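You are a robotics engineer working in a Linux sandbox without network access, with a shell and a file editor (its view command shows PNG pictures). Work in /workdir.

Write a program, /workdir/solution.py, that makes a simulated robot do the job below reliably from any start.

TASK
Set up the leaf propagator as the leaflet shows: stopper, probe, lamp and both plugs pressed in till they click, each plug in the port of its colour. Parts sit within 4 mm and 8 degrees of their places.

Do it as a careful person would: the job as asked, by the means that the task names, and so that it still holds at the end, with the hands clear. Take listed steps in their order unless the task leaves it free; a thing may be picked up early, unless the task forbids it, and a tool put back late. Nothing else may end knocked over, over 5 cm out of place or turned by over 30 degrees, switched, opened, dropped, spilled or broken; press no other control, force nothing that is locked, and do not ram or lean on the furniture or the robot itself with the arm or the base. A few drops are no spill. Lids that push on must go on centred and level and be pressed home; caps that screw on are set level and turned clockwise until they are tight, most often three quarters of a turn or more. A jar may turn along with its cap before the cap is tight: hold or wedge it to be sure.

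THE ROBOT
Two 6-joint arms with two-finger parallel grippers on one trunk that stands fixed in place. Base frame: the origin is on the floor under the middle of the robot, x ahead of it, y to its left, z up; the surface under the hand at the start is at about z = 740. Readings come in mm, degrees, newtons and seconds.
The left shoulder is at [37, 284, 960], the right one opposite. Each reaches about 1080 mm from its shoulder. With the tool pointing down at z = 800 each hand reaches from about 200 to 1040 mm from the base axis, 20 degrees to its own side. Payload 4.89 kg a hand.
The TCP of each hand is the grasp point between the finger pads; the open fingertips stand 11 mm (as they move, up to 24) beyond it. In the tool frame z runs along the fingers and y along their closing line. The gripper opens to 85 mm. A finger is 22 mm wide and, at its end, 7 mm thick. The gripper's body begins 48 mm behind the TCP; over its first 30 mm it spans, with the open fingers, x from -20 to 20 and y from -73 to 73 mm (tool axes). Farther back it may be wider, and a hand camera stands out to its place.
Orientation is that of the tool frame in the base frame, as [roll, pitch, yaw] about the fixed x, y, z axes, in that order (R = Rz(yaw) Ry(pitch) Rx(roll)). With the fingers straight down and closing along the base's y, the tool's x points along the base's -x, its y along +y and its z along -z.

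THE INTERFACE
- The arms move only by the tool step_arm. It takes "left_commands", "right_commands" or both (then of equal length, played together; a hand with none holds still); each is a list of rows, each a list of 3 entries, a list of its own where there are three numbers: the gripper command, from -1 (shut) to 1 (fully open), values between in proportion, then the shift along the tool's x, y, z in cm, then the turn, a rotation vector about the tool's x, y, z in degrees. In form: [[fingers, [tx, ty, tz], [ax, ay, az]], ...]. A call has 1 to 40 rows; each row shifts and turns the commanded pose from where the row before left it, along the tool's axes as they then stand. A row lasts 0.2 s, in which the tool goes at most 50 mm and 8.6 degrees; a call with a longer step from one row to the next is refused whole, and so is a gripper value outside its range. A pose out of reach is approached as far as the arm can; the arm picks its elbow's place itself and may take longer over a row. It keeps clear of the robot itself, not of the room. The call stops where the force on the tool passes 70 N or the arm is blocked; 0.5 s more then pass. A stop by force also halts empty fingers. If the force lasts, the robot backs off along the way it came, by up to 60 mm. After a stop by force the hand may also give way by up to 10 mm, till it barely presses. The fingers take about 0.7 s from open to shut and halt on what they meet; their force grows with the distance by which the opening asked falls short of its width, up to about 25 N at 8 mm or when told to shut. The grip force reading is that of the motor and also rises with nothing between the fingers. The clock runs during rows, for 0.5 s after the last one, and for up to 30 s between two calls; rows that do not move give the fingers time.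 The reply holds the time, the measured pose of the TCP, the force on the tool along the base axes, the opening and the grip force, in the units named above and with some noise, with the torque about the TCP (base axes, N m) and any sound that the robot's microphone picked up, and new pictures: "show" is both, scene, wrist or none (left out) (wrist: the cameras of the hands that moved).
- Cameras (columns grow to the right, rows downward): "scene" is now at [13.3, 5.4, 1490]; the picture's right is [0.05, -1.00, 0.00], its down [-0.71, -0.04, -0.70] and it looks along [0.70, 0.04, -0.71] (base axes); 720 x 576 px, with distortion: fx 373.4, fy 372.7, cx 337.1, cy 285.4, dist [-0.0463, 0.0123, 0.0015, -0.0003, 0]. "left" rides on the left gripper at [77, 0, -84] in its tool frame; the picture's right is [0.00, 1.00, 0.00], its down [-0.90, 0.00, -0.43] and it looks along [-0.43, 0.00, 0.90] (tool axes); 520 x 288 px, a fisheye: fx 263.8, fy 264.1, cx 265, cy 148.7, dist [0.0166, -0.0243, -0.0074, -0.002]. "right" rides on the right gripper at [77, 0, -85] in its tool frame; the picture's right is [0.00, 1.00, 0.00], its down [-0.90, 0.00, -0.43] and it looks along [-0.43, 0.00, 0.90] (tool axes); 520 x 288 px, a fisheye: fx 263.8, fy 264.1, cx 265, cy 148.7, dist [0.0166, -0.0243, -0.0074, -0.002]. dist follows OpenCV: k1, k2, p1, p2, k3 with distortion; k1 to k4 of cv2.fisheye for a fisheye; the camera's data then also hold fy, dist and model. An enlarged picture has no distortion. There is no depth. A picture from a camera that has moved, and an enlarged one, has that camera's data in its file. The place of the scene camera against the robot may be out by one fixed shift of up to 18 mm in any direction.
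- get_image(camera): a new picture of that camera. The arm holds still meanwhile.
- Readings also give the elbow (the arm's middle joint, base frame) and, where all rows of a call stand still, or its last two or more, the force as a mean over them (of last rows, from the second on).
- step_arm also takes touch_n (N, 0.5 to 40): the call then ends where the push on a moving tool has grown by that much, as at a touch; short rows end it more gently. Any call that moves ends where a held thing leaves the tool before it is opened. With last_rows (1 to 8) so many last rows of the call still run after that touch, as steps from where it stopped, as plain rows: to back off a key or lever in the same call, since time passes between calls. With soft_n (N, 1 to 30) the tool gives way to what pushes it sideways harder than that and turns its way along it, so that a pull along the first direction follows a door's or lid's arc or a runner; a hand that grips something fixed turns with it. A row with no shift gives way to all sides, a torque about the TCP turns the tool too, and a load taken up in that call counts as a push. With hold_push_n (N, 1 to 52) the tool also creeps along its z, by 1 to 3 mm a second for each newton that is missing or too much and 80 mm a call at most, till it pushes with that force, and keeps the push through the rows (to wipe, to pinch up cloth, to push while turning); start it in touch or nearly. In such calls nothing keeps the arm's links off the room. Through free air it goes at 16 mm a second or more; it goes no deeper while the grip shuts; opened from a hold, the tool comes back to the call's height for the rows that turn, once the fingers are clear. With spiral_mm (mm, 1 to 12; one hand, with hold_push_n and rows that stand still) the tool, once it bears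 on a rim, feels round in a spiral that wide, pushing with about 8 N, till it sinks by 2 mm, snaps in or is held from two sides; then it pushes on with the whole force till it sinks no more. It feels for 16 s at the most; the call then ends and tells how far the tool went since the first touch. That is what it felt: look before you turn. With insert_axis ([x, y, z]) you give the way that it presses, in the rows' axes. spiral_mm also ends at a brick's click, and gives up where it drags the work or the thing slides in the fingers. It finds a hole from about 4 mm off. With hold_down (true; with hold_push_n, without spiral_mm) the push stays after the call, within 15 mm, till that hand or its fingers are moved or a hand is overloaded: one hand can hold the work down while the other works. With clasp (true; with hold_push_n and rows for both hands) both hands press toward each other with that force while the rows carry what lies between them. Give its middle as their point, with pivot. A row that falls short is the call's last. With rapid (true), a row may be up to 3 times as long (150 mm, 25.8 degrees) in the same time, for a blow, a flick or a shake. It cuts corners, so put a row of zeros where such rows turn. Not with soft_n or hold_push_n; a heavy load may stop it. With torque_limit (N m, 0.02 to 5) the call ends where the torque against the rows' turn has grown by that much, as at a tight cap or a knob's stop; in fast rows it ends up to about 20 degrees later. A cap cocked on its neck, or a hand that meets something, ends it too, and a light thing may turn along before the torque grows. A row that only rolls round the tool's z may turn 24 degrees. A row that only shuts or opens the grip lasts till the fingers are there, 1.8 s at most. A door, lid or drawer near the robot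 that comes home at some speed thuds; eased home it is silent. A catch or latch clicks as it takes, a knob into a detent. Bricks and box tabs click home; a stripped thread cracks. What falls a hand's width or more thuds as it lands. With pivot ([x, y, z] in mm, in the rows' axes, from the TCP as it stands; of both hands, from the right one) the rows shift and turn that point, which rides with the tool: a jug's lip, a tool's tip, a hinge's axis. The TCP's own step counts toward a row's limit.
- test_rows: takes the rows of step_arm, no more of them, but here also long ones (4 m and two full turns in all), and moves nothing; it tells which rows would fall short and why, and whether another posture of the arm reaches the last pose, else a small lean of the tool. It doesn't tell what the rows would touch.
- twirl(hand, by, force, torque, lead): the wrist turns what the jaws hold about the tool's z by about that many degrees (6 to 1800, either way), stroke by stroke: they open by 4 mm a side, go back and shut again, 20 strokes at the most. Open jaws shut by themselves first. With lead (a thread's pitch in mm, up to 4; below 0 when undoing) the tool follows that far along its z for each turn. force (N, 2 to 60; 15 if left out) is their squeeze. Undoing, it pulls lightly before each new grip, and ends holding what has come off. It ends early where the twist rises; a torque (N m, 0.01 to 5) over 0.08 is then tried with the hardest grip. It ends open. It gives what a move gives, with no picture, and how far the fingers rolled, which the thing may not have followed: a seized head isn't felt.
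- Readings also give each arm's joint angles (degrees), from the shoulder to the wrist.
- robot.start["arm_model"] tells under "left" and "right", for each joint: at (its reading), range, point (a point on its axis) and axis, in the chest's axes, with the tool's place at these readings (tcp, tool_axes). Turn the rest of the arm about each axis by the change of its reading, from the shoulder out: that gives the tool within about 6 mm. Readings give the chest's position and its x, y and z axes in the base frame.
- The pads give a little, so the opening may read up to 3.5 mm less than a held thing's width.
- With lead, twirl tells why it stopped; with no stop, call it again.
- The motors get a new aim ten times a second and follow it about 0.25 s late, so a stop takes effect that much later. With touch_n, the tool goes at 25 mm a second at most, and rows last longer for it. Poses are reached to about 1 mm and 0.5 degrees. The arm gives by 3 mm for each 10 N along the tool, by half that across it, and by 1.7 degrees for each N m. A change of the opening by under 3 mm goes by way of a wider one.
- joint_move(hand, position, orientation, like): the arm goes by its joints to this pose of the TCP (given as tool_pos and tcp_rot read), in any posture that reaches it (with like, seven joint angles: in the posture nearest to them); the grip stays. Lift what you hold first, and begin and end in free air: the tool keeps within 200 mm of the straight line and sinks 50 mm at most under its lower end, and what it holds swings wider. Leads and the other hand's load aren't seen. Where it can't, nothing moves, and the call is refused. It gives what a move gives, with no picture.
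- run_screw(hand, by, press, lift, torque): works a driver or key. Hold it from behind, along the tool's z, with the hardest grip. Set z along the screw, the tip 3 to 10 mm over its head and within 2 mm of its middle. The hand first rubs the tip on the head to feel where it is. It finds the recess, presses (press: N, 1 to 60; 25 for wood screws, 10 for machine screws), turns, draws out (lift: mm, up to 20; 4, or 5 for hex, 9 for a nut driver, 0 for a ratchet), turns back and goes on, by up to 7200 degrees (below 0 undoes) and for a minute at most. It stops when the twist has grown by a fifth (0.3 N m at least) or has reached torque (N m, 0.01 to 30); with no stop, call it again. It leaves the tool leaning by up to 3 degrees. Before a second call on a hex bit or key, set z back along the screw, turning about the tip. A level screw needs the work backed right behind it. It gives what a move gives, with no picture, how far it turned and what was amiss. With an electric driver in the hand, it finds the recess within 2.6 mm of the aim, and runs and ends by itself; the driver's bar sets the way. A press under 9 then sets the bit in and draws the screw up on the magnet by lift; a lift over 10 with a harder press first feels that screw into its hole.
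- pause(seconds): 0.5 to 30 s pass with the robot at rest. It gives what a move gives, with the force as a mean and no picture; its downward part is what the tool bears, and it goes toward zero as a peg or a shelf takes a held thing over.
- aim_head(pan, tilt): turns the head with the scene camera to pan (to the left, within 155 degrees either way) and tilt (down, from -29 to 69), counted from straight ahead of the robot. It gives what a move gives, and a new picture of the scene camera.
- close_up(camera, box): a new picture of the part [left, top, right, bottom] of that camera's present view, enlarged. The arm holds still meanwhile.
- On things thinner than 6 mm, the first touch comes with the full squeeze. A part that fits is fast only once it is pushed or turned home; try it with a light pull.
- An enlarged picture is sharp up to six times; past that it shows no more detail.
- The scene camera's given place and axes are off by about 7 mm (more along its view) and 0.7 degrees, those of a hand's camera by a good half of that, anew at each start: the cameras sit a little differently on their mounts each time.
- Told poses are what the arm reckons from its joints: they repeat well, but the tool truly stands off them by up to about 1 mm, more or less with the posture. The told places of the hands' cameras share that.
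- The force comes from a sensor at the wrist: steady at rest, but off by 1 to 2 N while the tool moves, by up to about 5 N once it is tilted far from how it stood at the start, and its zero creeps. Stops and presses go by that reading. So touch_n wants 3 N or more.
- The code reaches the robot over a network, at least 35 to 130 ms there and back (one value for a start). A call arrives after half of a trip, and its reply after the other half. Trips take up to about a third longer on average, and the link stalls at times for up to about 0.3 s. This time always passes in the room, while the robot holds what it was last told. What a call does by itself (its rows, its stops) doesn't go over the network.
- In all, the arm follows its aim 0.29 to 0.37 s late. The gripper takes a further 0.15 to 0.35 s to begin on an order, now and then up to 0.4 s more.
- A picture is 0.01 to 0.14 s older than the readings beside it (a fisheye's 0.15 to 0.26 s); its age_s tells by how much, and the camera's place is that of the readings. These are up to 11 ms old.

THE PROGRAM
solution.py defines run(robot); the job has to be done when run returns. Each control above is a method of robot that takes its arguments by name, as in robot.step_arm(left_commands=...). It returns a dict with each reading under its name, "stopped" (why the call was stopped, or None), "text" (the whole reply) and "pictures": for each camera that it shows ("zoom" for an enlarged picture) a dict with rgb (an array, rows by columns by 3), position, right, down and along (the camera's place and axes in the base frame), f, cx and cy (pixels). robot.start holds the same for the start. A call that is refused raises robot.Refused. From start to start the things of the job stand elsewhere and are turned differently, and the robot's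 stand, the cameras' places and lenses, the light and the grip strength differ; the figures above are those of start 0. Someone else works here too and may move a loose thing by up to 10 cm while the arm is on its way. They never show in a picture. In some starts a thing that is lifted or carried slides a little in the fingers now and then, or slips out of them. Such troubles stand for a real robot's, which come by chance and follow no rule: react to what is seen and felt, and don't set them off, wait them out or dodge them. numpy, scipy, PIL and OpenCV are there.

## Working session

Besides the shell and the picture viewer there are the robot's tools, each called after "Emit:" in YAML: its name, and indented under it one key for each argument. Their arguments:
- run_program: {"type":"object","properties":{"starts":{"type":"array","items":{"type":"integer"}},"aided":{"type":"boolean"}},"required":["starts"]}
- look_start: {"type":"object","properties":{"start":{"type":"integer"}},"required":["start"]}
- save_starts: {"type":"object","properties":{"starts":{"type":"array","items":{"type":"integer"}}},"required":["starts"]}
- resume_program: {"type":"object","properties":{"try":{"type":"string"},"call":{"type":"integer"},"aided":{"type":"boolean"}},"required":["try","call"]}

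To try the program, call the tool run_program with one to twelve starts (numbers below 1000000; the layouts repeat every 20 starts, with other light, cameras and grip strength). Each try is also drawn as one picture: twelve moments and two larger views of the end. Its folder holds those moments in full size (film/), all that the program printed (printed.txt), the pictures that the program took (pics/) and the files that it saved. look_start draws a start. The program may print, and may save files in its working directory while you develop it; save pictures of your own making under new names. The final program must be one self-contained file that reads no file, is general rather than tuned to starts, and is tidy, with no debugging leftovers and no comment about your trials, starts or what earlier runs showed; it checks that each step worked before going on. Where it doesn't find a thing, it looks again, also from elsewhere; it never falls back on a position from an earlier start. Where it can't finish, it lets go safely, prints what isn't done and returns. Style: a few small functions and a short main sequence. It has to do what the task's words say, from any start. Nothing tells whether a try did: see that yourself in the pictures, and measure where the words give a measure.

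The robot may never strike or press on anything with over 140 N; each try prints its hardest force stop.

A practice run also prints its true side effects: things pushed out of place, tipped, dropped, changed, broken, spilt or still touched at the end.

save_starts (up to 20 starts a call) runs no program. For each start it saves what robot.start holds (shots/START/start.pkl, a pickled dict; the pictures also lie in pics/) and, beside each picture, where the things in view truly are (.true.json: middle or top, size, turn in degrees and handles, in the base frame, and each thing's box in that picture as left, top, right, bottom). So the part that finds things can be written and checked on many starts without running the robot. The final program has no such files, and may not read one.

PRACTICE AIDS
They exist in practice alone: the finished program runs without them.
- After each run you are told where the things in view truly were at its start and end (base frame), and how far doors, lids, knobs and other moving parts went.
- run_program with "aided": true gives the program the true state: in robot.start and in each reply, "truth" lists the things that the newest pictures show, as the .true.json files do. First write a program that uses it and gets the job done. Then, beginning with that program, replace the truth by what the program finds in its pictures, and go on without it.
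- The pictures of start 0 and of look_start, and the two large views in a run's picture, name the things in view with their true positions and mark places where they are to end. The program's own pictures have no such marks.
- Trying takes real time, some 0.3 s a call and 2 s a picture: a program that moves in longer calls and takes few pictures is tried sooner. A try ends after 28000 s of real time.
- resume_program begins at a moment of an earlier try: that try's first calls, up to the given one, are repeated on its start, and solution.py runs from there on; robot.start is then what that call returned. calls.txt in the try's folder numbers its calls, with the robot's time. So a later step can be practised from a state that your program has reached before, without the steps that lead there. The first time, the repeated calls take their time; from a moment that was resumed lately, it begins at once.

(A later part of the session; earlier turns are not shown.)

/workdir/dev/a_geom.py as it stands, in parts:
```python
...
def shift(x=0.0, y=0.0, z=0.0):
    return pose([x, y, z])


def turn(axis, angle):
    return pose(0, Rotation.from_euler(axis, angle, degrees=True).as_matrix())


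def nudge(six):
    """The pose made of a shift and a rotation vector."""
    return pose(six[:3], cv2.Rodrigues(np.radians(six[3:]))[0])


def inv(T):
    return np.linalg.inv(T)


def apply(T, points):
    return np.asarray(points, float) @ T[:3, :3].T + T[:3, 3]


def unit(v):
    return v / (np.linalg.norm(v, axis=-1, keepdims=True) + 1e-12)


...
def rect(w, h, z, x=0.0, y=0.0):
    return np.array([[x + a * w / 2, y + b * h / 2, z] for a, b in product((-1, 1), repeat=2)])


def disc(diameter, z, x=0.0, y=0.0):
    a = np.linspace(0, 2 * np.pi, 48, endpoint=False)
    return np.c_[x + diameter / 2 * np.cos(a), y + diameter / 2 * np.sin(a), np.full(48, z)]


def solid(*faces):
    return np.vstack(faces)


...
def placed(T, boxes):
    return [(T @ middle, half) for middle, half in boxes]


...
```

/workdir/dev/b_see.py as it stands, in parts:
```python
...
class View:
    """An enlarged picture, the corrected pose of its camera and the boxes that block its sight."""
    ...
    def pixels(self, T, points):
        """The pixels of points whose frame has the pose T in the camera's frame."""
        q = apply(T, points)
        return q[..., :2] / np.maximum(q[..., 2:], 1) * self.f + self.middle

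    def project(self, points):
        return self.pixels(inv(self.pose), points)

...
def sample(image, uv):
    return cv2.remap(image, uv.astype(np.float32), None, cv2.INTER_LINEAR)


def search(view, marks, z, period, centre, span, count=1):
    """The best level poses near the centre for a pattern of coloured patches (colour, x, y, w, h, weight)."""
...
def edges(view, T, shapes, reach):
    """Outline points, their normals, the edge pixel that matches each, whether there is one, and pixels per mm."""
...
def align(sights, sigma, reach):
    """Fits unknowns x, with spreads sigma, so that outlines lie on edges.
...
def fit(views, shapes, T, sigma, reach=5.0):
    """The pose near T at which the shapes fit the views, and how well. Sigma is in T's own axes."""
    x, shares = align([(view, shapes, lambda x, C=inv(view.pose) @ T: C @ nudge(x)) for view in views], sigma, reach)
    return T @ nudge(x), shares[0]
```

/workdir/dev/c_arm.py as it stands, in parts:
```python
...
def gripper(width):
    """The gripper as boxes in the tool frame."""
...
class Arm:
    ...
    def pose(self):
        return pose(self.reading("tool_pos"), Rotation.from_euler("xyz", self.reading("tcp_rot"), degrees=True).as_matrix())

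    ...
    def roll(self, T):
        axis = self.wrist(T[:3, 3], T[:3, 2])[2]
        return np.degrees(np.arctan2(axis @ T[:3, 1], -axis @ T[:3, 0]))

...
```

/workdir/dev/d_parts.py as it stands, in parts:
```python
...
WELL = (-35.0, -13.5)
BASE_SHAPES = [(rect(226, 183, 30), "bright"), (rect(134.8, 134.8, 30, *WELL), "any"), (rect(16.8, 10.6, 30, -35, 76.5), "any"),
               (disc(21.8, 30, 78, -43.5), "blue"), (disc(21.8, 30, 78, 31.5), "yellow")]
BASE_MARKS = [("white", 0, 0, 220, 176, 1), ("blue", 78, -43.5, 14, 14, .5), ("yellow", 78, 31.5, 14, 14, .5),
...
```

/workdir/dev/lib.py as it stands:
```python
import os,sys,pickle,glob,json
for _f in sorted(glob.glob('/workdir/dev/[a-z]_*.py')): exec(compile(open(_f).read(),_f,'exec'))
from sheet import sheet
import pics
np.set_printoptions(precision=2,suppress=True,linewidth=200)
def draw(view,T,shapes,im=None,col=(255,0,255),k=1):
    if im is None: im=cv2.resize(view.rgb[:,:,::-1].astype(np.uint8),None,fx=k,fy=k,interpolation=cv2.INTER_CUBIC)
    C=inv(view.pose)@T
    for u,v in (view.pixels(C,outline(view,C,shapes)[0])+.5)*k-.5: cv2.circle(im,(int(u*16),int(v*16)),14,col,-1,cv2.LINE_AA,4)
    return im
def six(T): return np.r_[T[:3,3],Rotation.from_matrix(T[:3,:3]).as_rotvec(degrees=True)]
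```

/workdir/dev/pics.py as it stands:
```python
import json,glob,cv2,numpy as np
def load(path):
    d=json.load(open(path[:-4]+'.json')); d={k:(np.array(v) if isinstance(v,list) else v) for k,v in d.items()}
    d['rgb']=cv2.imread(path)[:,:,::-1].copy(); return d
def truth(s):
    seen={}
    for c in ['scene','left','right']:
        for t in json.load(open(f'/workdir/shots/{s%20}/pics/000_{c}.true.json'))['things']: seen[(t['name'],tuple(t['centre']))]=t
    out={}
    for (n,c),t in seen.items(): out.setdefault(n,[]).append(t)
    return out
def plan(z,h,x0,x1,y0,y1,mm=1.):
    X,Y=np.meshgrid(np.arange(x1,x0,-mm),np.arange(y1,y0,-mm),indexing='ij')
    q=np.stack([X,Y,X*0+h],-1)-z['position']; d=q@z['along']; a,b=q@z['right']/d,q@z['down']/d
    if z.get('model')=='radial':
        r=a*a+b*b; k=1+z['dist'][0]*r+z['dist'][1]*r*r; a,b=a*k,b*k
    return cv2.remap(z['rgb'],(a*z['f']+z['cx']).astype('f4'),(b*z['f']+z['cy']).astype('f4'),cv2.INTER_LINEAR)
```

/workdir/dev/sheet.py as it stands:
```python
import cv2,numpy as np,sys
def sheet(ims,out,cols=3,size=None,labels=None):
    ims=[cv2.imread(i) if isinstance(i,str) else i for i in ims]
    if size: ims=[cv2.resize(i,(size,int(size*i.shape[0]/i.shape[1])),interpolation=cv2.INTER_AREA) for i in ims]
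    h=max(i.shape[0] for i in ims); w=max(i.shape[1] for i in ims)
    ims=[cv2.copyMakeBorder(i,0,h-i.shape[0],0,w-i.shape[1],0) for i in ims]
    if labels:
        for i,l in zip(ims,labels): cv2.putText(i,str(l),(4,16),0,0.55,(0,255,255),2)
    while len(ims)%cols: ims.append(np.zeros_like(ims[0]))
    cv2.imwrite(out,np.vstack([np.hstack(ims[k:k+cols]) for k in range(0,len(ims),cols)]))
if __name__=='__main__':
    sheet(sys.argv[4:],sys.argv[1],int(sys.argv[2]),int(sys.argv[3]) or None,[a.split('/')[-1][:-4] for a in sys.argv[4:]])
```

View /tmp/a.png

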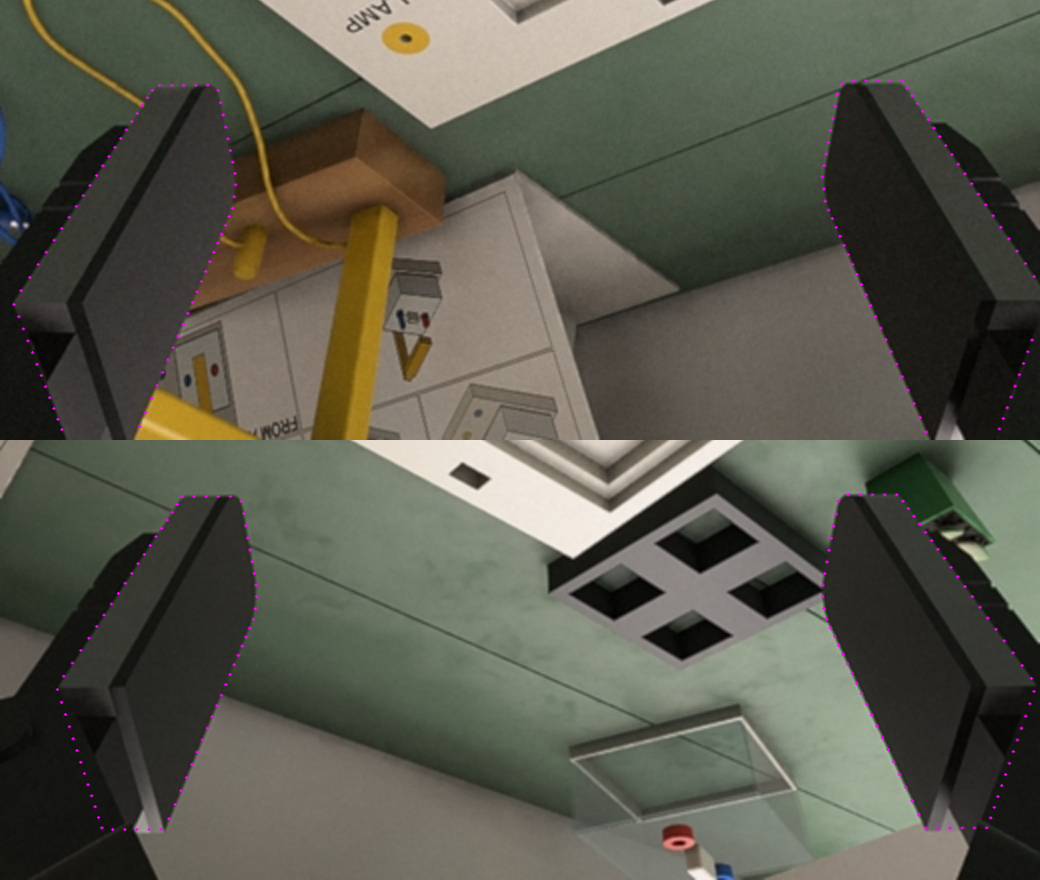

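```bash
cd /workdir/dev; cat > v1.py <<'E'
from lib import *
l=pickle.load(open('../runs/005_start8/log.pkl','rb'))
ns=['block0','block1','block2','dome0','dome2','cell1']
sheet([l[n]['rgb'][:,:,::-1].copy() for n in ns],'/tmp/a.png',3,None,ns)
print(l['block0'].keys())
for k,v in pics.truth(8).items(): print(k,[(t['centre'],t['size'],t['yaw'],t['tilt'],t['foot_top_z'],t.get('handles')) for t in v])
E
python v1.py
```

```text
dict_keys(['position', 'right', 'down', 'along', 'f', 'cx', 'cy', 'age_s', 'rgb', 'p', 'R'])
cell grid [([862.0, 72.0, 750.0], [116.0, 116.0, 20.0], 110.0, 0, [740.0, 760.0], None)]
leaf cutting cell [([467.0, 338.0, 765.0], [40.0, 40.0, 49.0], 25.0, 0, [740.0, 789.0], None), ([520.0, 113.0, 765.0], [40.0, 40.0, 49.0], 78.0, 0, [740.0, 789.0], None), ([491.0, 199.0, 765.0], [40.0, 40.0, 49.0], 116.0, 0, [740.0, 789.0], None), ([745.0, 141.0, 765.0], [40.0, 40.0, 49.0], -104.0, 0, [740.0, 789.0], None)]
clear dome [([735.0, 338.0, 780.0], [132.0, 132.0, 80.0], 0.0, 0, [740.0, 820.0], [[735.0, 338.0, 813.0]])]
vent stopper [([755.0, -524.0, 774.0], [19.0, 19.0, 27.0], -82.0, 0, [761.0, 788.0], None)]
blue probe [([654.0, -267.0, 748.0], [16.0, 16.0, 54.0], 132.0, 90, [737.0, 759.0], None)]
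grow lamp [([652.0, -306.0, 835.0], [34.0, 133.0, 169.0], -82.0, 2, [748.0, 921.0], None)]
yellow plug [([700.0, -370.0, 779.0], [14.0, 14.0, 39.0], -82.0, 0, [759.0, 798.0], None)]
blue plug [([716.0, -489.0, 779.0], [14.0, 14.0, 39.0], -82.0, 0, [759.0, 798.0], None)]Traceback (most recent call last):
  File "/workdir/dev/v1.py", line 6, in <module>
    for k,v in pics.truth(8).items(): print(k,[(t['centre'],t['size'],t['yaw'],t['tilt'],t['foot_top_z'],t.get('handles')) for t in v])
                                                            ~^^^^^^^^
KeyError: 'size'
```

View /tmp/a.png

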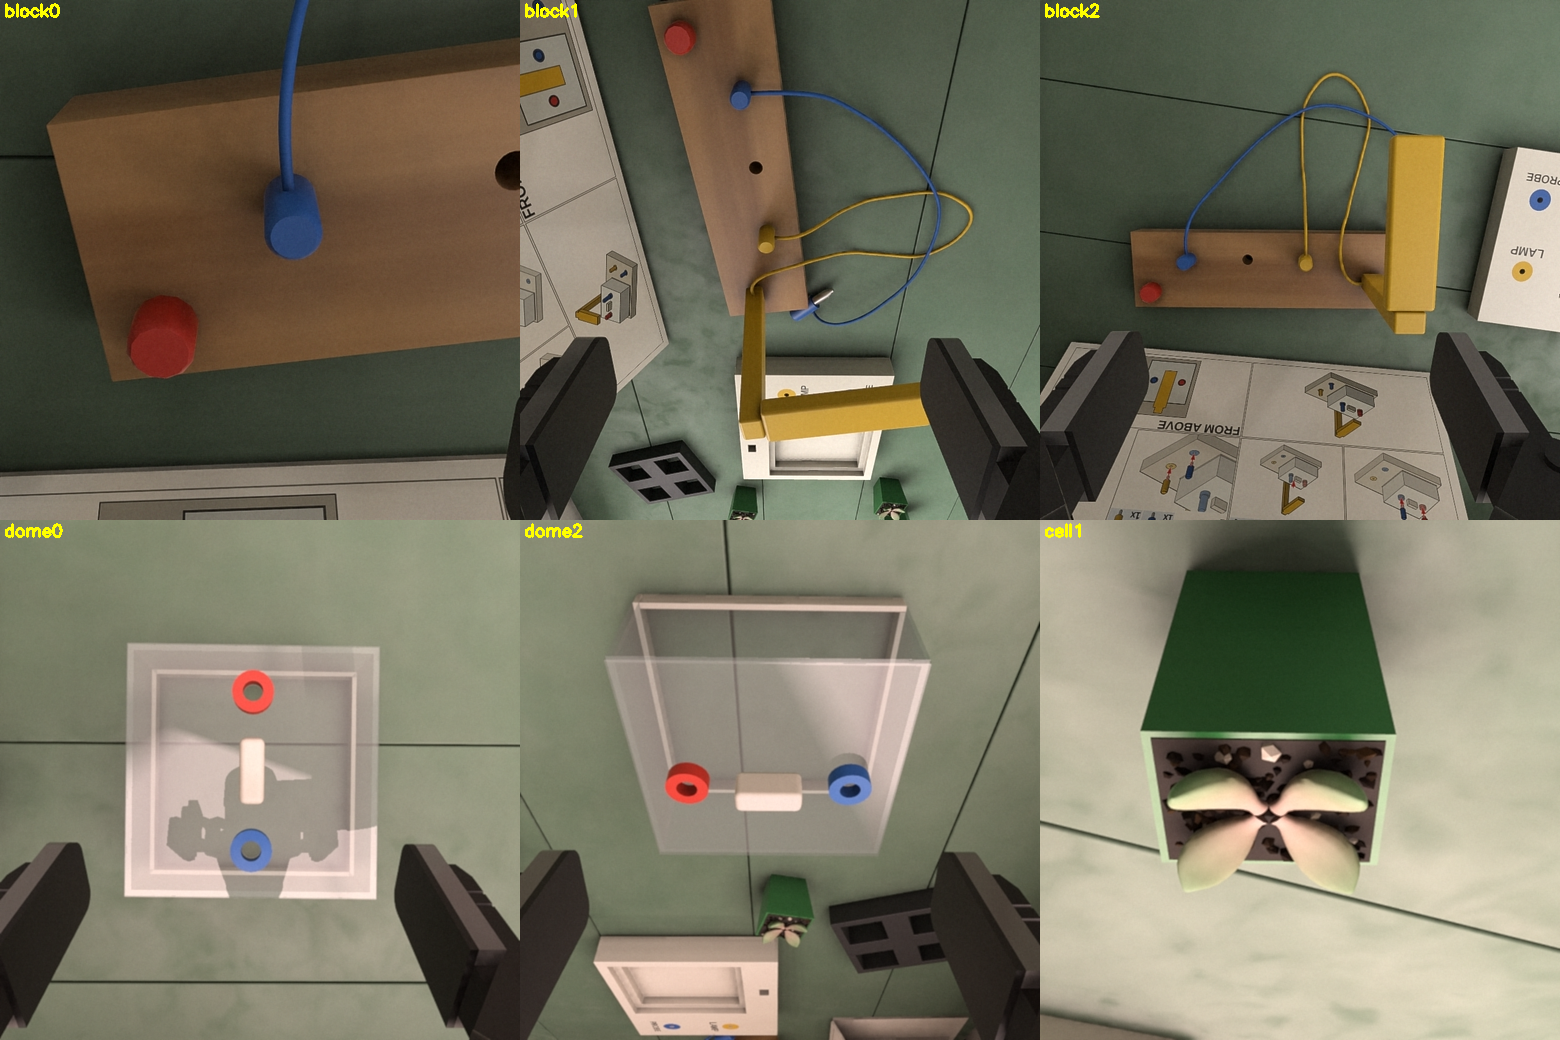

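```bash
cd /workdir/dev; python - <<'E'
import pickle
s=pickle.load(open('../shots/0/start.pkl','rb'))
print(s.keys())
for k in ('left','right'):
    print({a:b for a,b in s['arm_model'][k].items()})
print(s['text'][-900:])
print({k:v for k,v in s['pictures']['left'].items() if k!='rgb'})
E
cat >> lib.py <<'E'
MOUNT0=shift(77,0,-84.5)@turn('y',-25.5)@turn('z',90)
def measure(make,p0,prior={},reaches=(4,3,2,1.2,.8),out='/tmp/a.png',cols=3,show=None):
    """make(q) -> list of (view, pose in camera, shapes)"""
    names=list(p0); p=np.array([p0[k] for k in names],float); pi=p.copy(); w=np.array([1/prior.get(k,10) for k in names])
    Q=lambda p:type('Q',(),dict(zip(names,p)))
    def sd(v,C,c,uv):
        px=v.pixels(C,c); h=px[cv2.convexHull(px.astype('f4'),returnPoints=False)[:,0]]; e=unit(np.roll(h,-1,0)-h)[:,::-1]*[1,-1]
        return ((uv[:,None]-h)*e).sum(2).max(1)
    for reach in reaches:
        ms=[]
        for v,C,shapes in make(Q(p)):
            pts,n,uv,ok,sc=edges(v,C,shapes,reach); px=v.pixels(C,pts)
            own=np.argmin([abs(sd(v,C,c,px)) for c,_ in shapes],0) if len(px) else np.zeros(0)
            ms.append([uv[ok&(own==k)] for k in range(len(shapes))])
        f=lambda p:np.concatenate([sd(v,C,c,uv) for (v,C,shapes),m in zip(make(Q(p)),ms) for (c,_),uv in zip(shapes,m)]+[(p-pi)*w])
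        r=least_squares(f,p,loss='cauchy',f_scale=max(reach/2,.6),max_nfev=15); p=r.x
    print({k:round(float(a),2) for k,a in zip(names,p)},'med',round(np.median(abs(r.fun)),2))
    ims=[draw(v,v.pose@C,shapes) for v,C,shapes in make(Q(p))]
    sheet([ims[i] for i in show] if show else ims,out,cols)
    return Q(p)
E
cat > m3.py <<'E'
from lib import *
data=[]
for s in [6,11,13,17]:
    l=pickle.load(open(f'../runs/010_start{s}/log.pkl','rb'))
    t=pics.truth(s).get('propagator base'); t=t[0]['centre']
    B0=shift(t[0],t[1],740)@turn('z',-90)
    for side in['left','right']:
        ds=[l[side+str(k)] for k in range(3)]
        vs=[View(d,covers=placed(d['tool'],gripper(85)[:-1])) for d in ds]
        for v,d in zip(vs,ds): v.told=v.pose=d['tool']@MOUNT0
        x,sh=align([(v,BASE_SHAPES,lambda x,v=v:inv(v.told@nudge(x[:6]))@B0@nudge(x[6:])) for v in vs],[5,5,5,.6,.6,.6,.1,.1,.1,.02,.02,.01],10)
        for v in vs:
            v.pose=v.told@nudge(x[:6]); data.append((v,inv(v.pose)@fit([v],BASE_SHAPES[:1]+BASE_SHAPES[3:],B0,[1,1,1,.5,.5,.5],2)[0]))
measure(lambda q:[(v,C,[(rect(226,183,30),'any'),(rect(q.w,q.w,30,q.x,q.y),'any'),(rect(q.i,q.i,q.z,q.x,q.y),'any'),(rect(q.sw,q.sh,30,q.sx,q.sy),'any'),(disc(q.d,30,q.px,q.by),'any'),(disc(q.d,30,q.px,q.yy),'any'),(disc(q.h,30,q.px,q.yy),'any')]) for v,C in data],
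  dict(w=134.8,x=-35,y=-13.5,i=119,z=24,sw=16.8,sh=10.6,sx=-35,sy=76.5,d=21.8,px=78,by=-43.5,yy=31.5,h=5.5),reaches=(2,1.2,.8),show=[12,13,16])
E
python m3.py
```

```text
dict_keys(['stopped', 'text', 'time_s', 'left_tool_pos', 'left_tcp_rot', 'left_contact_force', 'left_ft_torque', 'left_grip_width', 'left_gripper_force', 'left_joint angles', 'left_elbow', 'right_tool_pos', 'right_tcp_rot', 'right_contact_force', 'right_ft_torque', 'right_grip_width', 'right_gripper_force', 'right_joint angles', 'right_elbow', 'chest position', 'chest axes', 'head pan, tilt', 'pictures', 'arm_model'])
{'at': [9.38, 9.58, 0.0, 79.78, 89.37, 89.99, 9.41], 'range': [[-170.0, 170.0], [-95.0, 112.0], [0.0, 0.0], [2.0, 164.0], [-66.0, 273.0], [-170.0, 170.0], [-175.0, 175.0]], 'point': [[60.0, 420.0, 0.0], [37.5, 283.8, 0.0], [37.5, 283.8, 0.0], [128.6, 401.6, 419.1], [515.4, 337.7, 423.5], [494.7, 212.4, 423.5], [593.3, 196.0, 323.5]], 'axis': [[0.0, 0.0, -1.0], [0.163, 0.9866, 0.0], [0.0, 0.0, 0.0], [0.163, 0.9866, 0.0], [-0.163, -0.9866, 0.0], [0.9866, -0.163, 0.0002], [-0.0002, 0.0002, 1.0]], 'slides': [False, False, False, False, False, False, False], 'tcp': [593.4, 196.0, 181.5], 'tool_axes': [[-1.0, -0.0006, -0.0002], [-0.0006, 1.0, -0.0002], [0.0002, -0.0002, -1.0]]}
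{'at': [4.85, 7.01, 0.0, 91.99, 99.06, 89.96, 4.81], 'range': [[-170.0, 170.0], [-95.0, 112.0], [0.0, 0.0], [2.0, 164.0], [-66.0, 273.0], [-170.0, 170.0], [-175.0, 175.0]], 'point': [[60.0, -420.0, 0.0], [48.3, -282.5, 0.0], [48.3, -282.5, 0.0], [111.1, -408.6, 421.8], [496.9, -375.9, 360.5], [486.1, -249.4, 360.5], [585.9, -240.8, 260.6]], 'axis': [[0.0, 0.0, 1.0], [-0.0845, 0.9964, 0.0], [0.0, 0.0, 0.0], [-0.0845, 0.9964, 0.0], [0.0845, -0.9964, 0.0], [-0.9964, -0.0845, -0.0011], [0.001, 0.0008, -1.0]], 'slides': [False, False, False, False, False, False, False], 'tcp': [586.0, -240.7, 118.6], 'tool_axes': [[-1.0, -0.0006, -0.001], [-0.0006, 1.0, 0.0008], [0.001, 0.0008, -1.0]]}
time_s: 0.0
left_tool_pos: [593.3, 196.0, 1141.5]
left_tcp_rot: [-180.0, 0.0, 180.0]
left_contact_force: [0.0, 0.0, 0.0]
left_ft_torque: [0.0, 0.0, 0.0]
left_grip_width: 85.3
left_gripper_force: 0.1
left_joint angles: [9.4, 9.6, 0.0, 79.8, 89.4, 90.0, 9.4]
left_elbow: [129.0, 401.9, 1379.2]
right_tool_pos: [585.7, -240.8, 1078.6]
right_tcp_rot: [180.0, 0.1, 180.0]
right_contact_force: [0.0, 0.0, 0.0]
right_ft_torque: [0.0, 0.0, 0.0]
right_grip_width: 85.3
right_gripper_force: 0.0
right_joint angles: [4.8, 7.0, 0.0, 92.0, 99.1, 90.0, 4.8]
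right_elbow: [111.0, -409.1, 1382.1]
chest position: [0.1, -0.1, 960.0]
chest axes: [[1.0, 0.0, 0.0], [0.0, 1.0, 0.0], [0.0, 0.0, 1.0]]
head pan, tilt: [3.1, 45.3]
{'position': array([ 515.4,  195.8, 1226.3]), 'right': array([-3.0e-04,  1.0e+00, -1.3e-03]), 'down': array([9.025e-01, 8.000e-04, 4.306e-01]), 'along': array([ 0.4306, -0.001 , -0.9025]), 'f': 263.8, 'cx': 265.0, 'cy': 148.7, 'fy': 264.1, 'dist': array([ 0.0166, -0.0243, -0.0074, -0.002 ]), 'model': 'fisheye', 'age_s': 0.191}
{'w': 134.95, 'x': -35.25, 'y': -13.55, 'i': 118.95, 'z': 21.53, 'sw': 16.77, 'sh': 10.43, 'sx': -35.26, 'sy': 76.61, 'd': 21.6, 'px': 78.12, 'by': -43.62, 'yy': 31.62, 'h': 5.13} med 0.1
```

View /tmp/a.png

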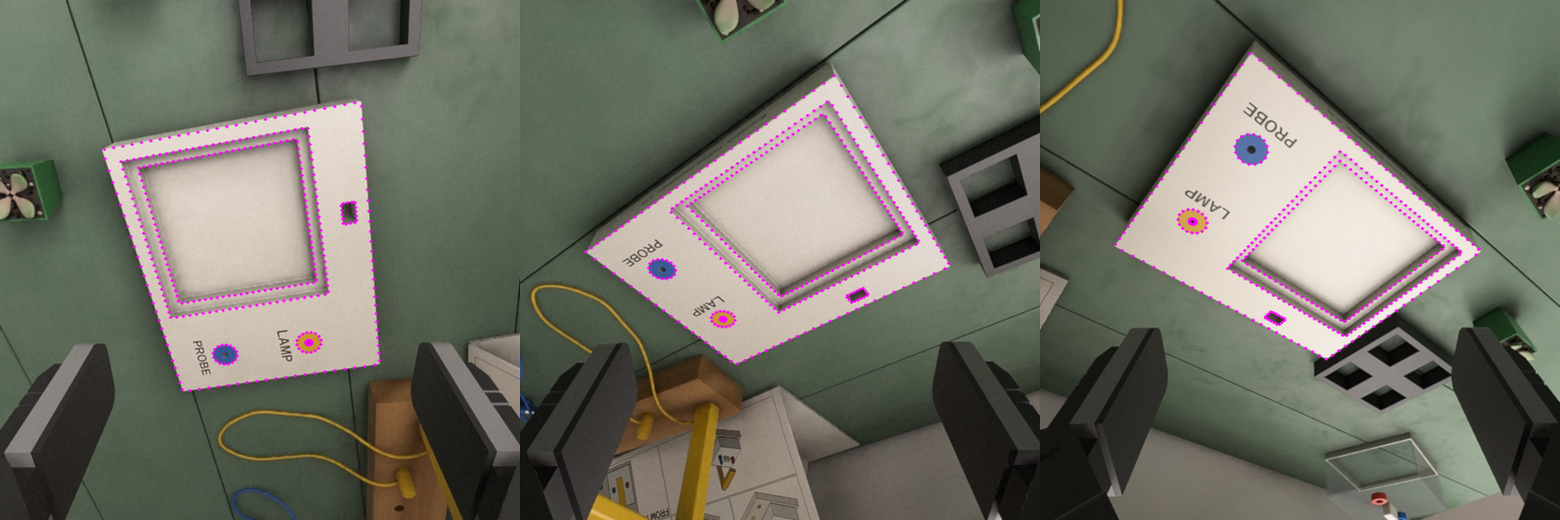

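```bash
cd /workdir/dev; cat >> lib.py <<'E'
def padshapes(w=85.2):
    return [(np.array([[a*(10.75-i),s*(w/2+b),z] for a in(-1,1) for b in(0,7) for i,z in((2.8,10.2),(0,7.4),(0,-27))]),'any') for s in(-1,1)]
def calib(ds,t):
    vs=[View(d,covers=placed(d['tool'],gripper(85)[:-1])) for d in ds]; ps=[View(d) for d in ds]
    for v,d in zip(vs,ds): v.told=v.pose=d['tool']@MOUNT0
    B0=shift(t[0],t[1],740)@turn('z',-90)
    x,sh=align([(v,BASE_SHAPES,lambda x,v=v:inv(v.told@nudge(x[:6]))@B0@nudge(x[6:])) for v in vs]+[(p,padshapes(),lambda x:inv(MOUNT0@nudge(x[:6]))) for p in ps],[5,5,5,.6,.6,.6,5,5,1,.02,.02,1],10)
    return MOUNT0@nudge(x[:6]),x[6:],sh
def hand(d,M):
    v=View(d,covers=placed(d['tool'],gripper(d.get('width') or 85)[:-1])); v.pose=d['tool']@M; return v
E
cat > m3.py <<'E'
from lib import *
data=[]
for s in [6,10,11,13,14,16,17,19]:
    l=pickle.load(open(f'../runs/010_start{s}/log.pkl','rb'))
    t=pics.truth(s).get('propagator base'); t=t[0]['centre'] if t else [749,-15]
    for side in('left','right'):
        M,x,sh=calib([l[side+str(k)] for k in range(3)],t); print(s,side,x[[0,1,2,5]],np.array(sh))
    v=hand(l['probe'],M)
    marks=[('blue',12,0,26,12,2),('blue',12,14,26,8,-1),('blue',12,-14,26,8,-1),('blue',33,0,6,12,-1),('table',-14,0,16,5,-1),('blue',-14,0,16,10,-1)]
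    P=v.pose[:3,3]+v.pose[:3,:3]@np.r_[(260-v.middle)/v.f,1]*330
    q,T=search(v,marks,748,(0,360),P,120)[0]
    data.append((v,T@turn('y',90)))
p0=dict(d=16,top=27,low=-3,pd=9,cone=-18,tip=-27,td=4)
for i in range(len(data)): p0.update({f'x{i}':0,f'y{i}':0,f'a{i}':0,f'z{i}':0})
pr={f'z{i}':.5 for i in range(len(data))}
measure(lambda q:[(v,inv(v.pose)@T@shift(getattr(q,f'z{i}'),getattr(q,f'y{i}'),getattr(q,f'x{i}'))@turn('x',getattr(q,f'a{i}')),[(solid(disc(q.d,q.low),disc(q.d,q.top)),'blue'),(solid(disc(q.pd,q.low),disc(q.pd,q.cone),disc(q.td,q.tip)),'any')]) for i,(v,T) in enumerate(data)],p0,pr,cols=4)
ims=[]
for v,T in data:
    X,Y=np.meshgrid(np.arange(-40,40,.2),np.arange(-25,25,.2))
    ims.append(sample(v.rgb,v.project(apply(T,np.stack([X*0,Y,X],-1))))[:,:,::-1].astype('u1').copy())
sheet(ims,'/tmp/b.png',4)
E
python m3.py
```

```text
6 left [ 0.12 -0.19  0.48  0.09] [0.9  0.91 0.97 0.82 0.81 0.81]
6 right [-0.32 -0.64  4.89  0.27] [0.88 0.5  0.83 0.44 0.44 0.49]
10 left [-0.82  1.76  3.35  2.73] [0.9  0.58 1.   0.66 0.72 0.68]
10 right [-0.1   1.22  0.21  0.07] [1.   1.   1.   0.9  0.89 0.89]
11 left [-0.29 -0.05 -0.07  0.03] [0.9  0.94 0.95 0.92 0.9  0.92]
11 right [-0.26 -0.44 -0.06  0.03] [1.   0.92 0.98 0.9  0.89 0.89]
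13 left [-1.19 -0.15 -0.62 -0.03] [0.9  0.96 0.95 0.92 0.93 0.93]
13 right [-1.22  0.32  0.07  0.19] [1.   0.94 0.97 0.81 0.82 0.8 ]
14 left [0.5  0.64 1.31 0.04] [0.9  0.98 0.92 0.82 0.79 0.79]
14 right [ 0.83  0.03  0.09 -0.08] [1.   0.9  0.96 0.86 0.86 0.86]
16 left [ 0.18  0.55  2.87 -1.93] [0.88 0.47 0.92 0.65 0.65 0.64]
16 right [-0.9  -0.5   0.62  0.04] [1.   0.9  0.95 0.95 0.92 0.93]
17 left [-0.65 -0.01  0.73 -0.3 ] [0.89 1.   0.97 0.93 0.95 0.93]
17 right [-0.04  0.06  0.32 -0.04] [1.   0.94 0.98 0.84 0.78 0.83]
19 left [-0.05 -0.21  0.16 -0.  ] [0.9  1.   0.96 0.91 0.93 0.96]
19 right [-0.71 -0.3   7.32 -2.15] [0.81 0.36 0.79 0.5  0.54 0.5 ]
{'d': 16.24, 'top': 26.63, 'low': -4.16, 'pd': 6.19, 'cone': -19.89, 'tip': -27.6, 'td': 0.69, 'x0': 2.21, 'y0': -0.08, 'a0': -2.5, 'z0': 0.01, 'x1': 0.13, 'y1': -0.12, 'a1': -3.82, 'z1': -0.02, 'x2': -1.32, 'y2': -0.51, 'a2': 0.08, 'z2': 0.04, 'x3': -4.07, 'y3': 2.72, 'a3': 8.73, 'z3': 0.03, 'x4': 0.27, 'y4': -0.03, 'a4': -0.2, 'z4': 0.0, 'x5': -2.33, 'y5': -0.02, 'a5': -0.11, 'z5': -0.01, 'x6': -0.85, 'y6': -0.18, 'a6': 2.68, 'z6': -0.03, 'x7': 0.91, 'y7': -0.54, 'a7': 1.16, 'z7': -0.01} med 0.35
```

View /tmp/b.png

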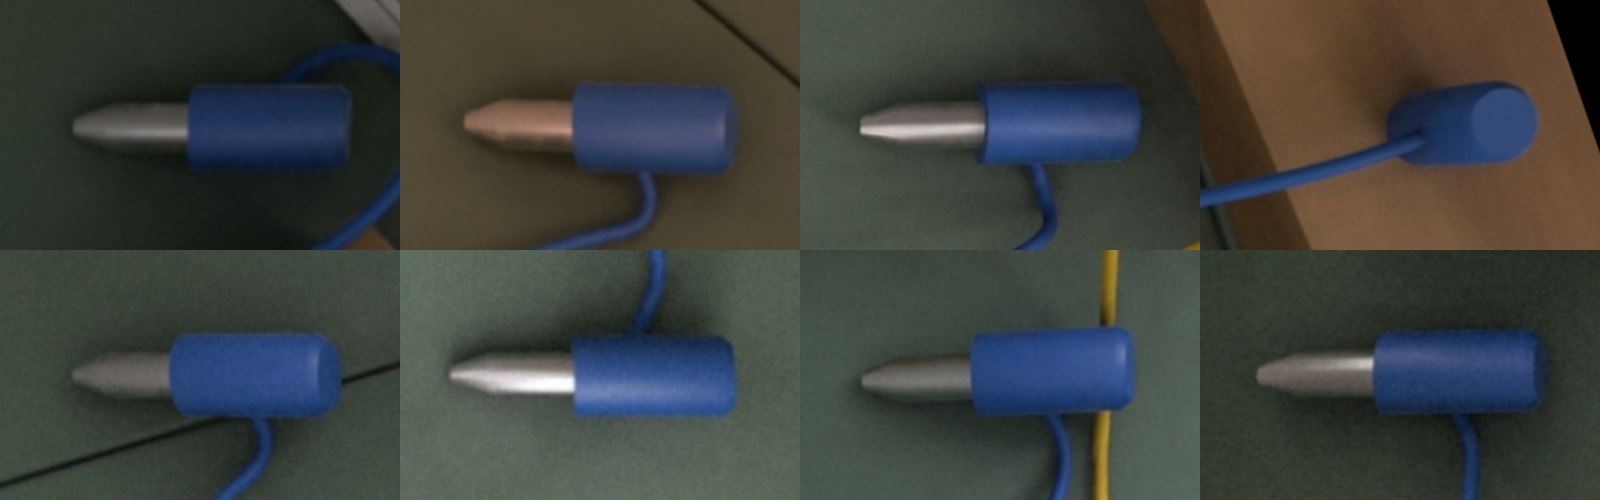

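```bash
cd /workdir/dev; python - <<'E'
s=open('lib.py').read()
s=s.replace("""    x,sh=align([(v,BASE_SHAPES,lambda x,v=v:inv(v.told@nudge(x[:6]))@B0@nudge(x[6:])) for v in vs]+[(p,padshapes(),lambda x:inv(MOUNT0@nudge(x[:6]))) for p in ps],[5,5,5,.6,.6,.6,5,5,1,.02,.02,1],10)
    return MOUNT0@nudge(x[:6]),x[6:],sh""","""    M=MOUNT0; B=B0
    for reach,pp in((12,[]),(2.5,ps)):
        x,sh=align([(v,BASE_SHAPES,lambda x,d=d:inv(d['tool']@M@nudge(x[:6]))@B@nudge(x[6:])) for v,d in zip(vs,ds)]+[(p,padshapes(),lambda x:inv(M@nudge(x[:6]))) for p in pp],[5,5,5,.6,.6,.6,5,5,.3,.02,.02,1],reach)
        M=M@nudge(x[:6]); B=B@nudge(x[6:])
    return M,six(inv(B0)@B),sh""")
open('lib.py','w').write(s)
E
sed -i 's/^WELL.*/WELL = (-35.25, -13.55)/; s/rect(134.8, 134.8, 30, \*WELL)/rect(135, 135, 30, *WELL)/; s/rect(16.8, 10.6, 30, -35, 76.5)/rect(16.8, 10.5, 30, -35.25, 76.6)/; s/disc(21.8, 30, 78, -43.5)/disc(21.6, 30, 78.1, -43.6)/; s/disc(21.8, 30, 78, 31.5)/disc(21.6, 30, 78.1, 31.6)/' d_parts.py
cat > m4.py <<'E'
from lib import *
l=pickle.load(open('../runs/005_start8/log.pkl','rb'))
for d in l.values(): d['tool']=pose(d['p'],d['R']) if 'p' in d else None
M,x,sh=calib([l['base%d'%k] for k in range(3)],[649,-65]); print(x,sh,six(inv(MOUNT0)@M))
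V=lambda n:hand(l[n],M)
P=lambda v,q:inv(v.pose)@shift(q.x,q.y,740)@turn('z',q.yaw)
vs=[V('grid0'),V('grid1')]
measure(lambda q:[(v,P(v,q),[(rect(q.w,q.w,q.z),'any')]+[(rect(q.h,q.h,q.z,a*q.p,b*q.p),'any') for a in(-1,1) for b in(-1,1)]) for v in vs],dict(x=862,y=72,yaw=20,w=116,z=20,h=38.5,p=30),out='/tmp/1.png')
vs=[V('dome%d'%k) for k in range(3)]
measure(lambda q:[(v,P(v,q),[(rect(q.w,q.w,q.t),'any'),(rect(q.w0,q.w0,q.b),'any'),(rect(q.hl,q.hw,q.hz),'any')]+[(disc(q.d,q.z,s*q.v),'any') for s in(-1,1)]+[(disc(q.i,q.z,s*q.v),'any') for s in(-1,1)]) for v in vs],dict(x=735,y=338,yaw=0,w=132,t=65,w0=132,b=3,hl=32,hw=12,hz=80,d=21,z=71,v=40,i=9.7),out='/tmp/2.png')
vs=[V('cell%d'%k) for k in range(2)]
measure(lambda q:[(v,P(v,q),[(solid(rect(q.w,q.w,q.t),rect(q.b,q.b,0)),'any'),(rect(q.i,q.i,q.t),'any')]) for v in vs],dict(x=467,y=338,yaw=25,w=40,t=40,b=31,i=37.2),out='/tmp/3.png')
# right hand: pads only
ps=[View(l[n]) for n in('block1','block2')]
x,sh=align([(p,padshapes(),lambda x:inv(MOUNT0@nudge(x))) for p in ps],[4,4,4,.3,.3,.3],6); print(x,sh); M=MOUNT0@nudge(x)
vs=[V('block1'),V('block2')]
def lamp(q): return [(solid(rect(q.pw,q.pt,0),rect(q.pw,q.pt,q.pz)),'yellow'),(solid(rect(34,q.b-q.a,q.z0,0,-(q.a+q.b)/2),rect(34,q.b-q.a,q.z1,0,-(q.a+q.b)/2)),'yellow')]
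measure(lambda q:[(v,inv(v.pose)@shift(q.x,q.y,772)@turn('z',q.yaw)@turn('x',q.lean),lamp(q)) for v in vs],dict(x=712,y=-298,yaw=-82,lean=2,pw=20,pt=14,pz=145,a=6,b=126,z0=133,z1=145),reaches=(8,5,3,2,1),out='/tmp/4.png')
a=[cv2.imread(f'/tmp/{k}.png') for k in(1,2,3,4)]
cv2.imwrite('/tmp/a.png',np.vstack([np.hstack([a[0][:,:520],a[2][:,:1040]]),a[1],a[3]]))
E
python m4.py
```

```text
[-0.2  -0.29 -0.5  -0.   -0.01 -0.06] [np.float64(0.9915611814345991), np.float64(0.9798387096774194), np.float64(0.9325396825396826), np.float64(0.860655737704918), np.float64(0.9098360655737705), np.float64(0.8688524590163934)] [ 3.62  4.62  5.56  0.11  0.56 -0.31]
{'x': 859.46, 'y': 70.1, 'yaw': 19.76, 'w': 111.79, 'z': 26.66, 'h': 37.6, 'p': 29.96} med 0.26
{'x': 734.7, 'y': 337.64, 'yaw': -0.53, 'w': 131.39, 't': 62.21, 'w0': 131.54, 'b': 0.74, 'hl': 30.69, 'hw': 12.12, 'hz': 78.98, 'd': 21.06, 'z': 70.73, 'v': 39.97, 'i': 9.69} med 0.3
{'x': 467.69, 'y': 338.41, 'yaw': 25.03, 'w': 37.3, 't': 39.87, 'b': 31.54, 'i': 37.31} med 0.18
[ 3.34  0.72 -1.25 -0.08  0.06  0.07] [np.float64(0.8818897637795275), np.float64(0.8357142857142857)]
{'x': 713.21, 'y': -297.9, 'yaw': -83.14, 'lean': 2.26, 'pw': 21.59, 'pt': 12.48, 'pz': 148.86, 'a': 11.43, 'b': 125.44, 'z0': 136.83, 'z1': 147.89} med 0.21
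```

View /tmp/a.png

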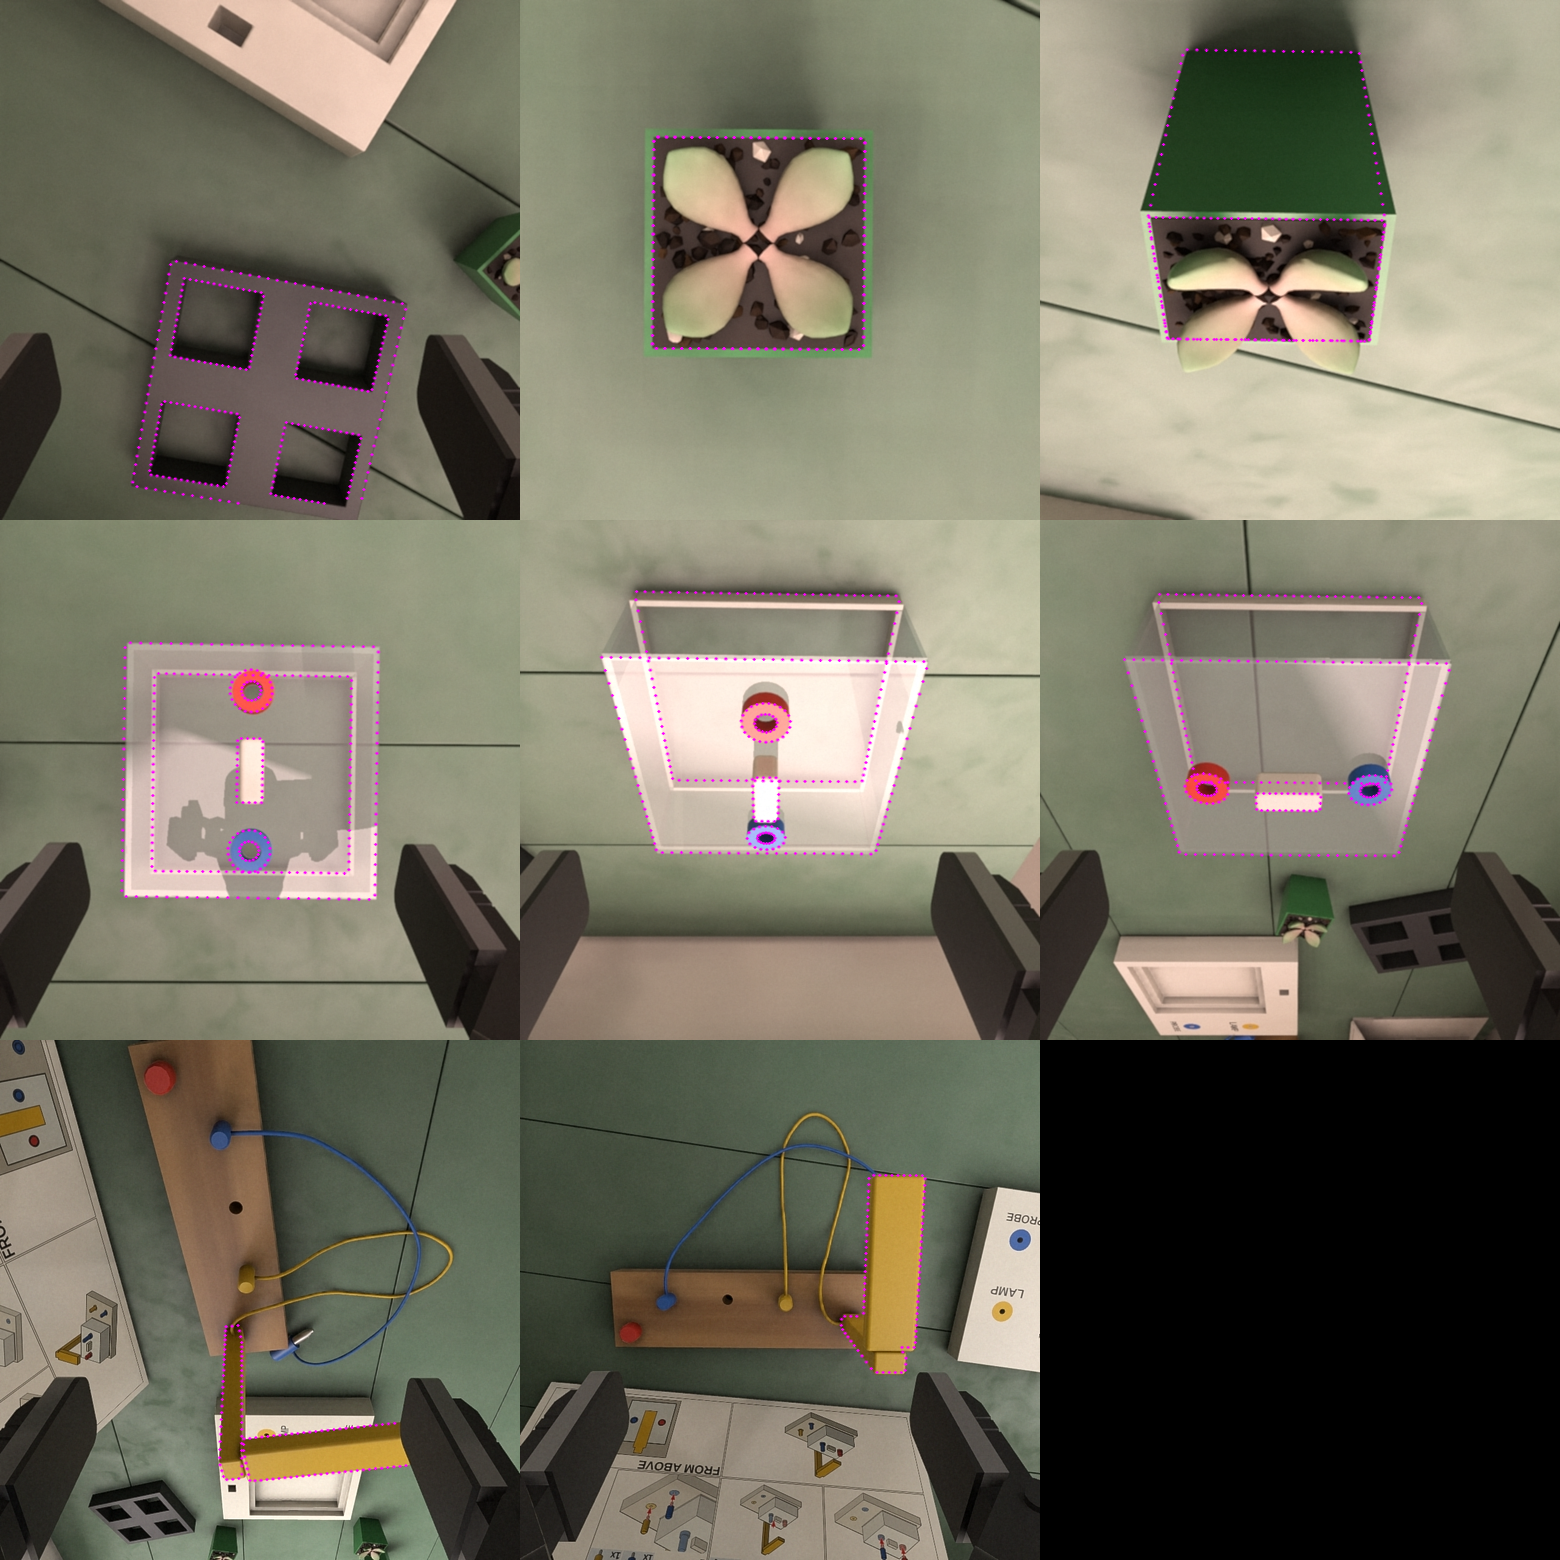

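```bash
cd /workdir/dev; cat > m4.py <<'E'
from lib import *
l=pickle.load(open('../runs/005_start8/log.pkl','rb'))
for d in l.values(): d['tool']=pose(d['p'],d['R']) if 'p' in d else None
M,x,sh=calib([l['base%d'%k] for k in range(3)],[649,-65])
V=lambda n:hand(l[n],M)
P=lambda v,q:inv(v.pose)@shift(q.x,q.y,740)@turn('z',q.yaw)
vs=[V('grid0'),V('grid1')]
sh=lambda q:[(rect(q.w,q.w,q.z),'any')]+[(rect(q.h,q.h,q.z,a*q.p,b*q.p),'any') for a in(-1,1) for b in(-1,1)]
q=measure(lambda q:[(v,P(v,q),sh(q)) for v in vs],dict(x=862,y=72,yaw=20,w=116,z=20,h=38.5,p=30),dict(z=.001),reaches=(1.5,1,.8))
ims=[]
for v in vs:
    v.rgb=(v.rgb/255)**.6*255; im=draw(v,v.pose@P(v,q),sh(q),k=2); u=v.project(np.array([862,72,750.]))*2; u=np.clip(u,380,660).astype(int)
    ims.append(im[u[1]-380:u[1]+380,u[0]-380:u[0]+380].copy()); print(v.pose[:3,3])
l=pickle.load(open('../runs/010_start13/log.pkl','rb'))
sheet(ims,'/tmp/a.png',2)
E
python m4.py
```

```text
{'x': 862.63, 'y': 71.73, 'yaw': 19.79, 'w': 116.92, 'z': 20.0, 'h': 38.96, 'p': 30.3} med 0.52
[786.74  14.95 988.31]
[747.79  33.64 937.69]
```

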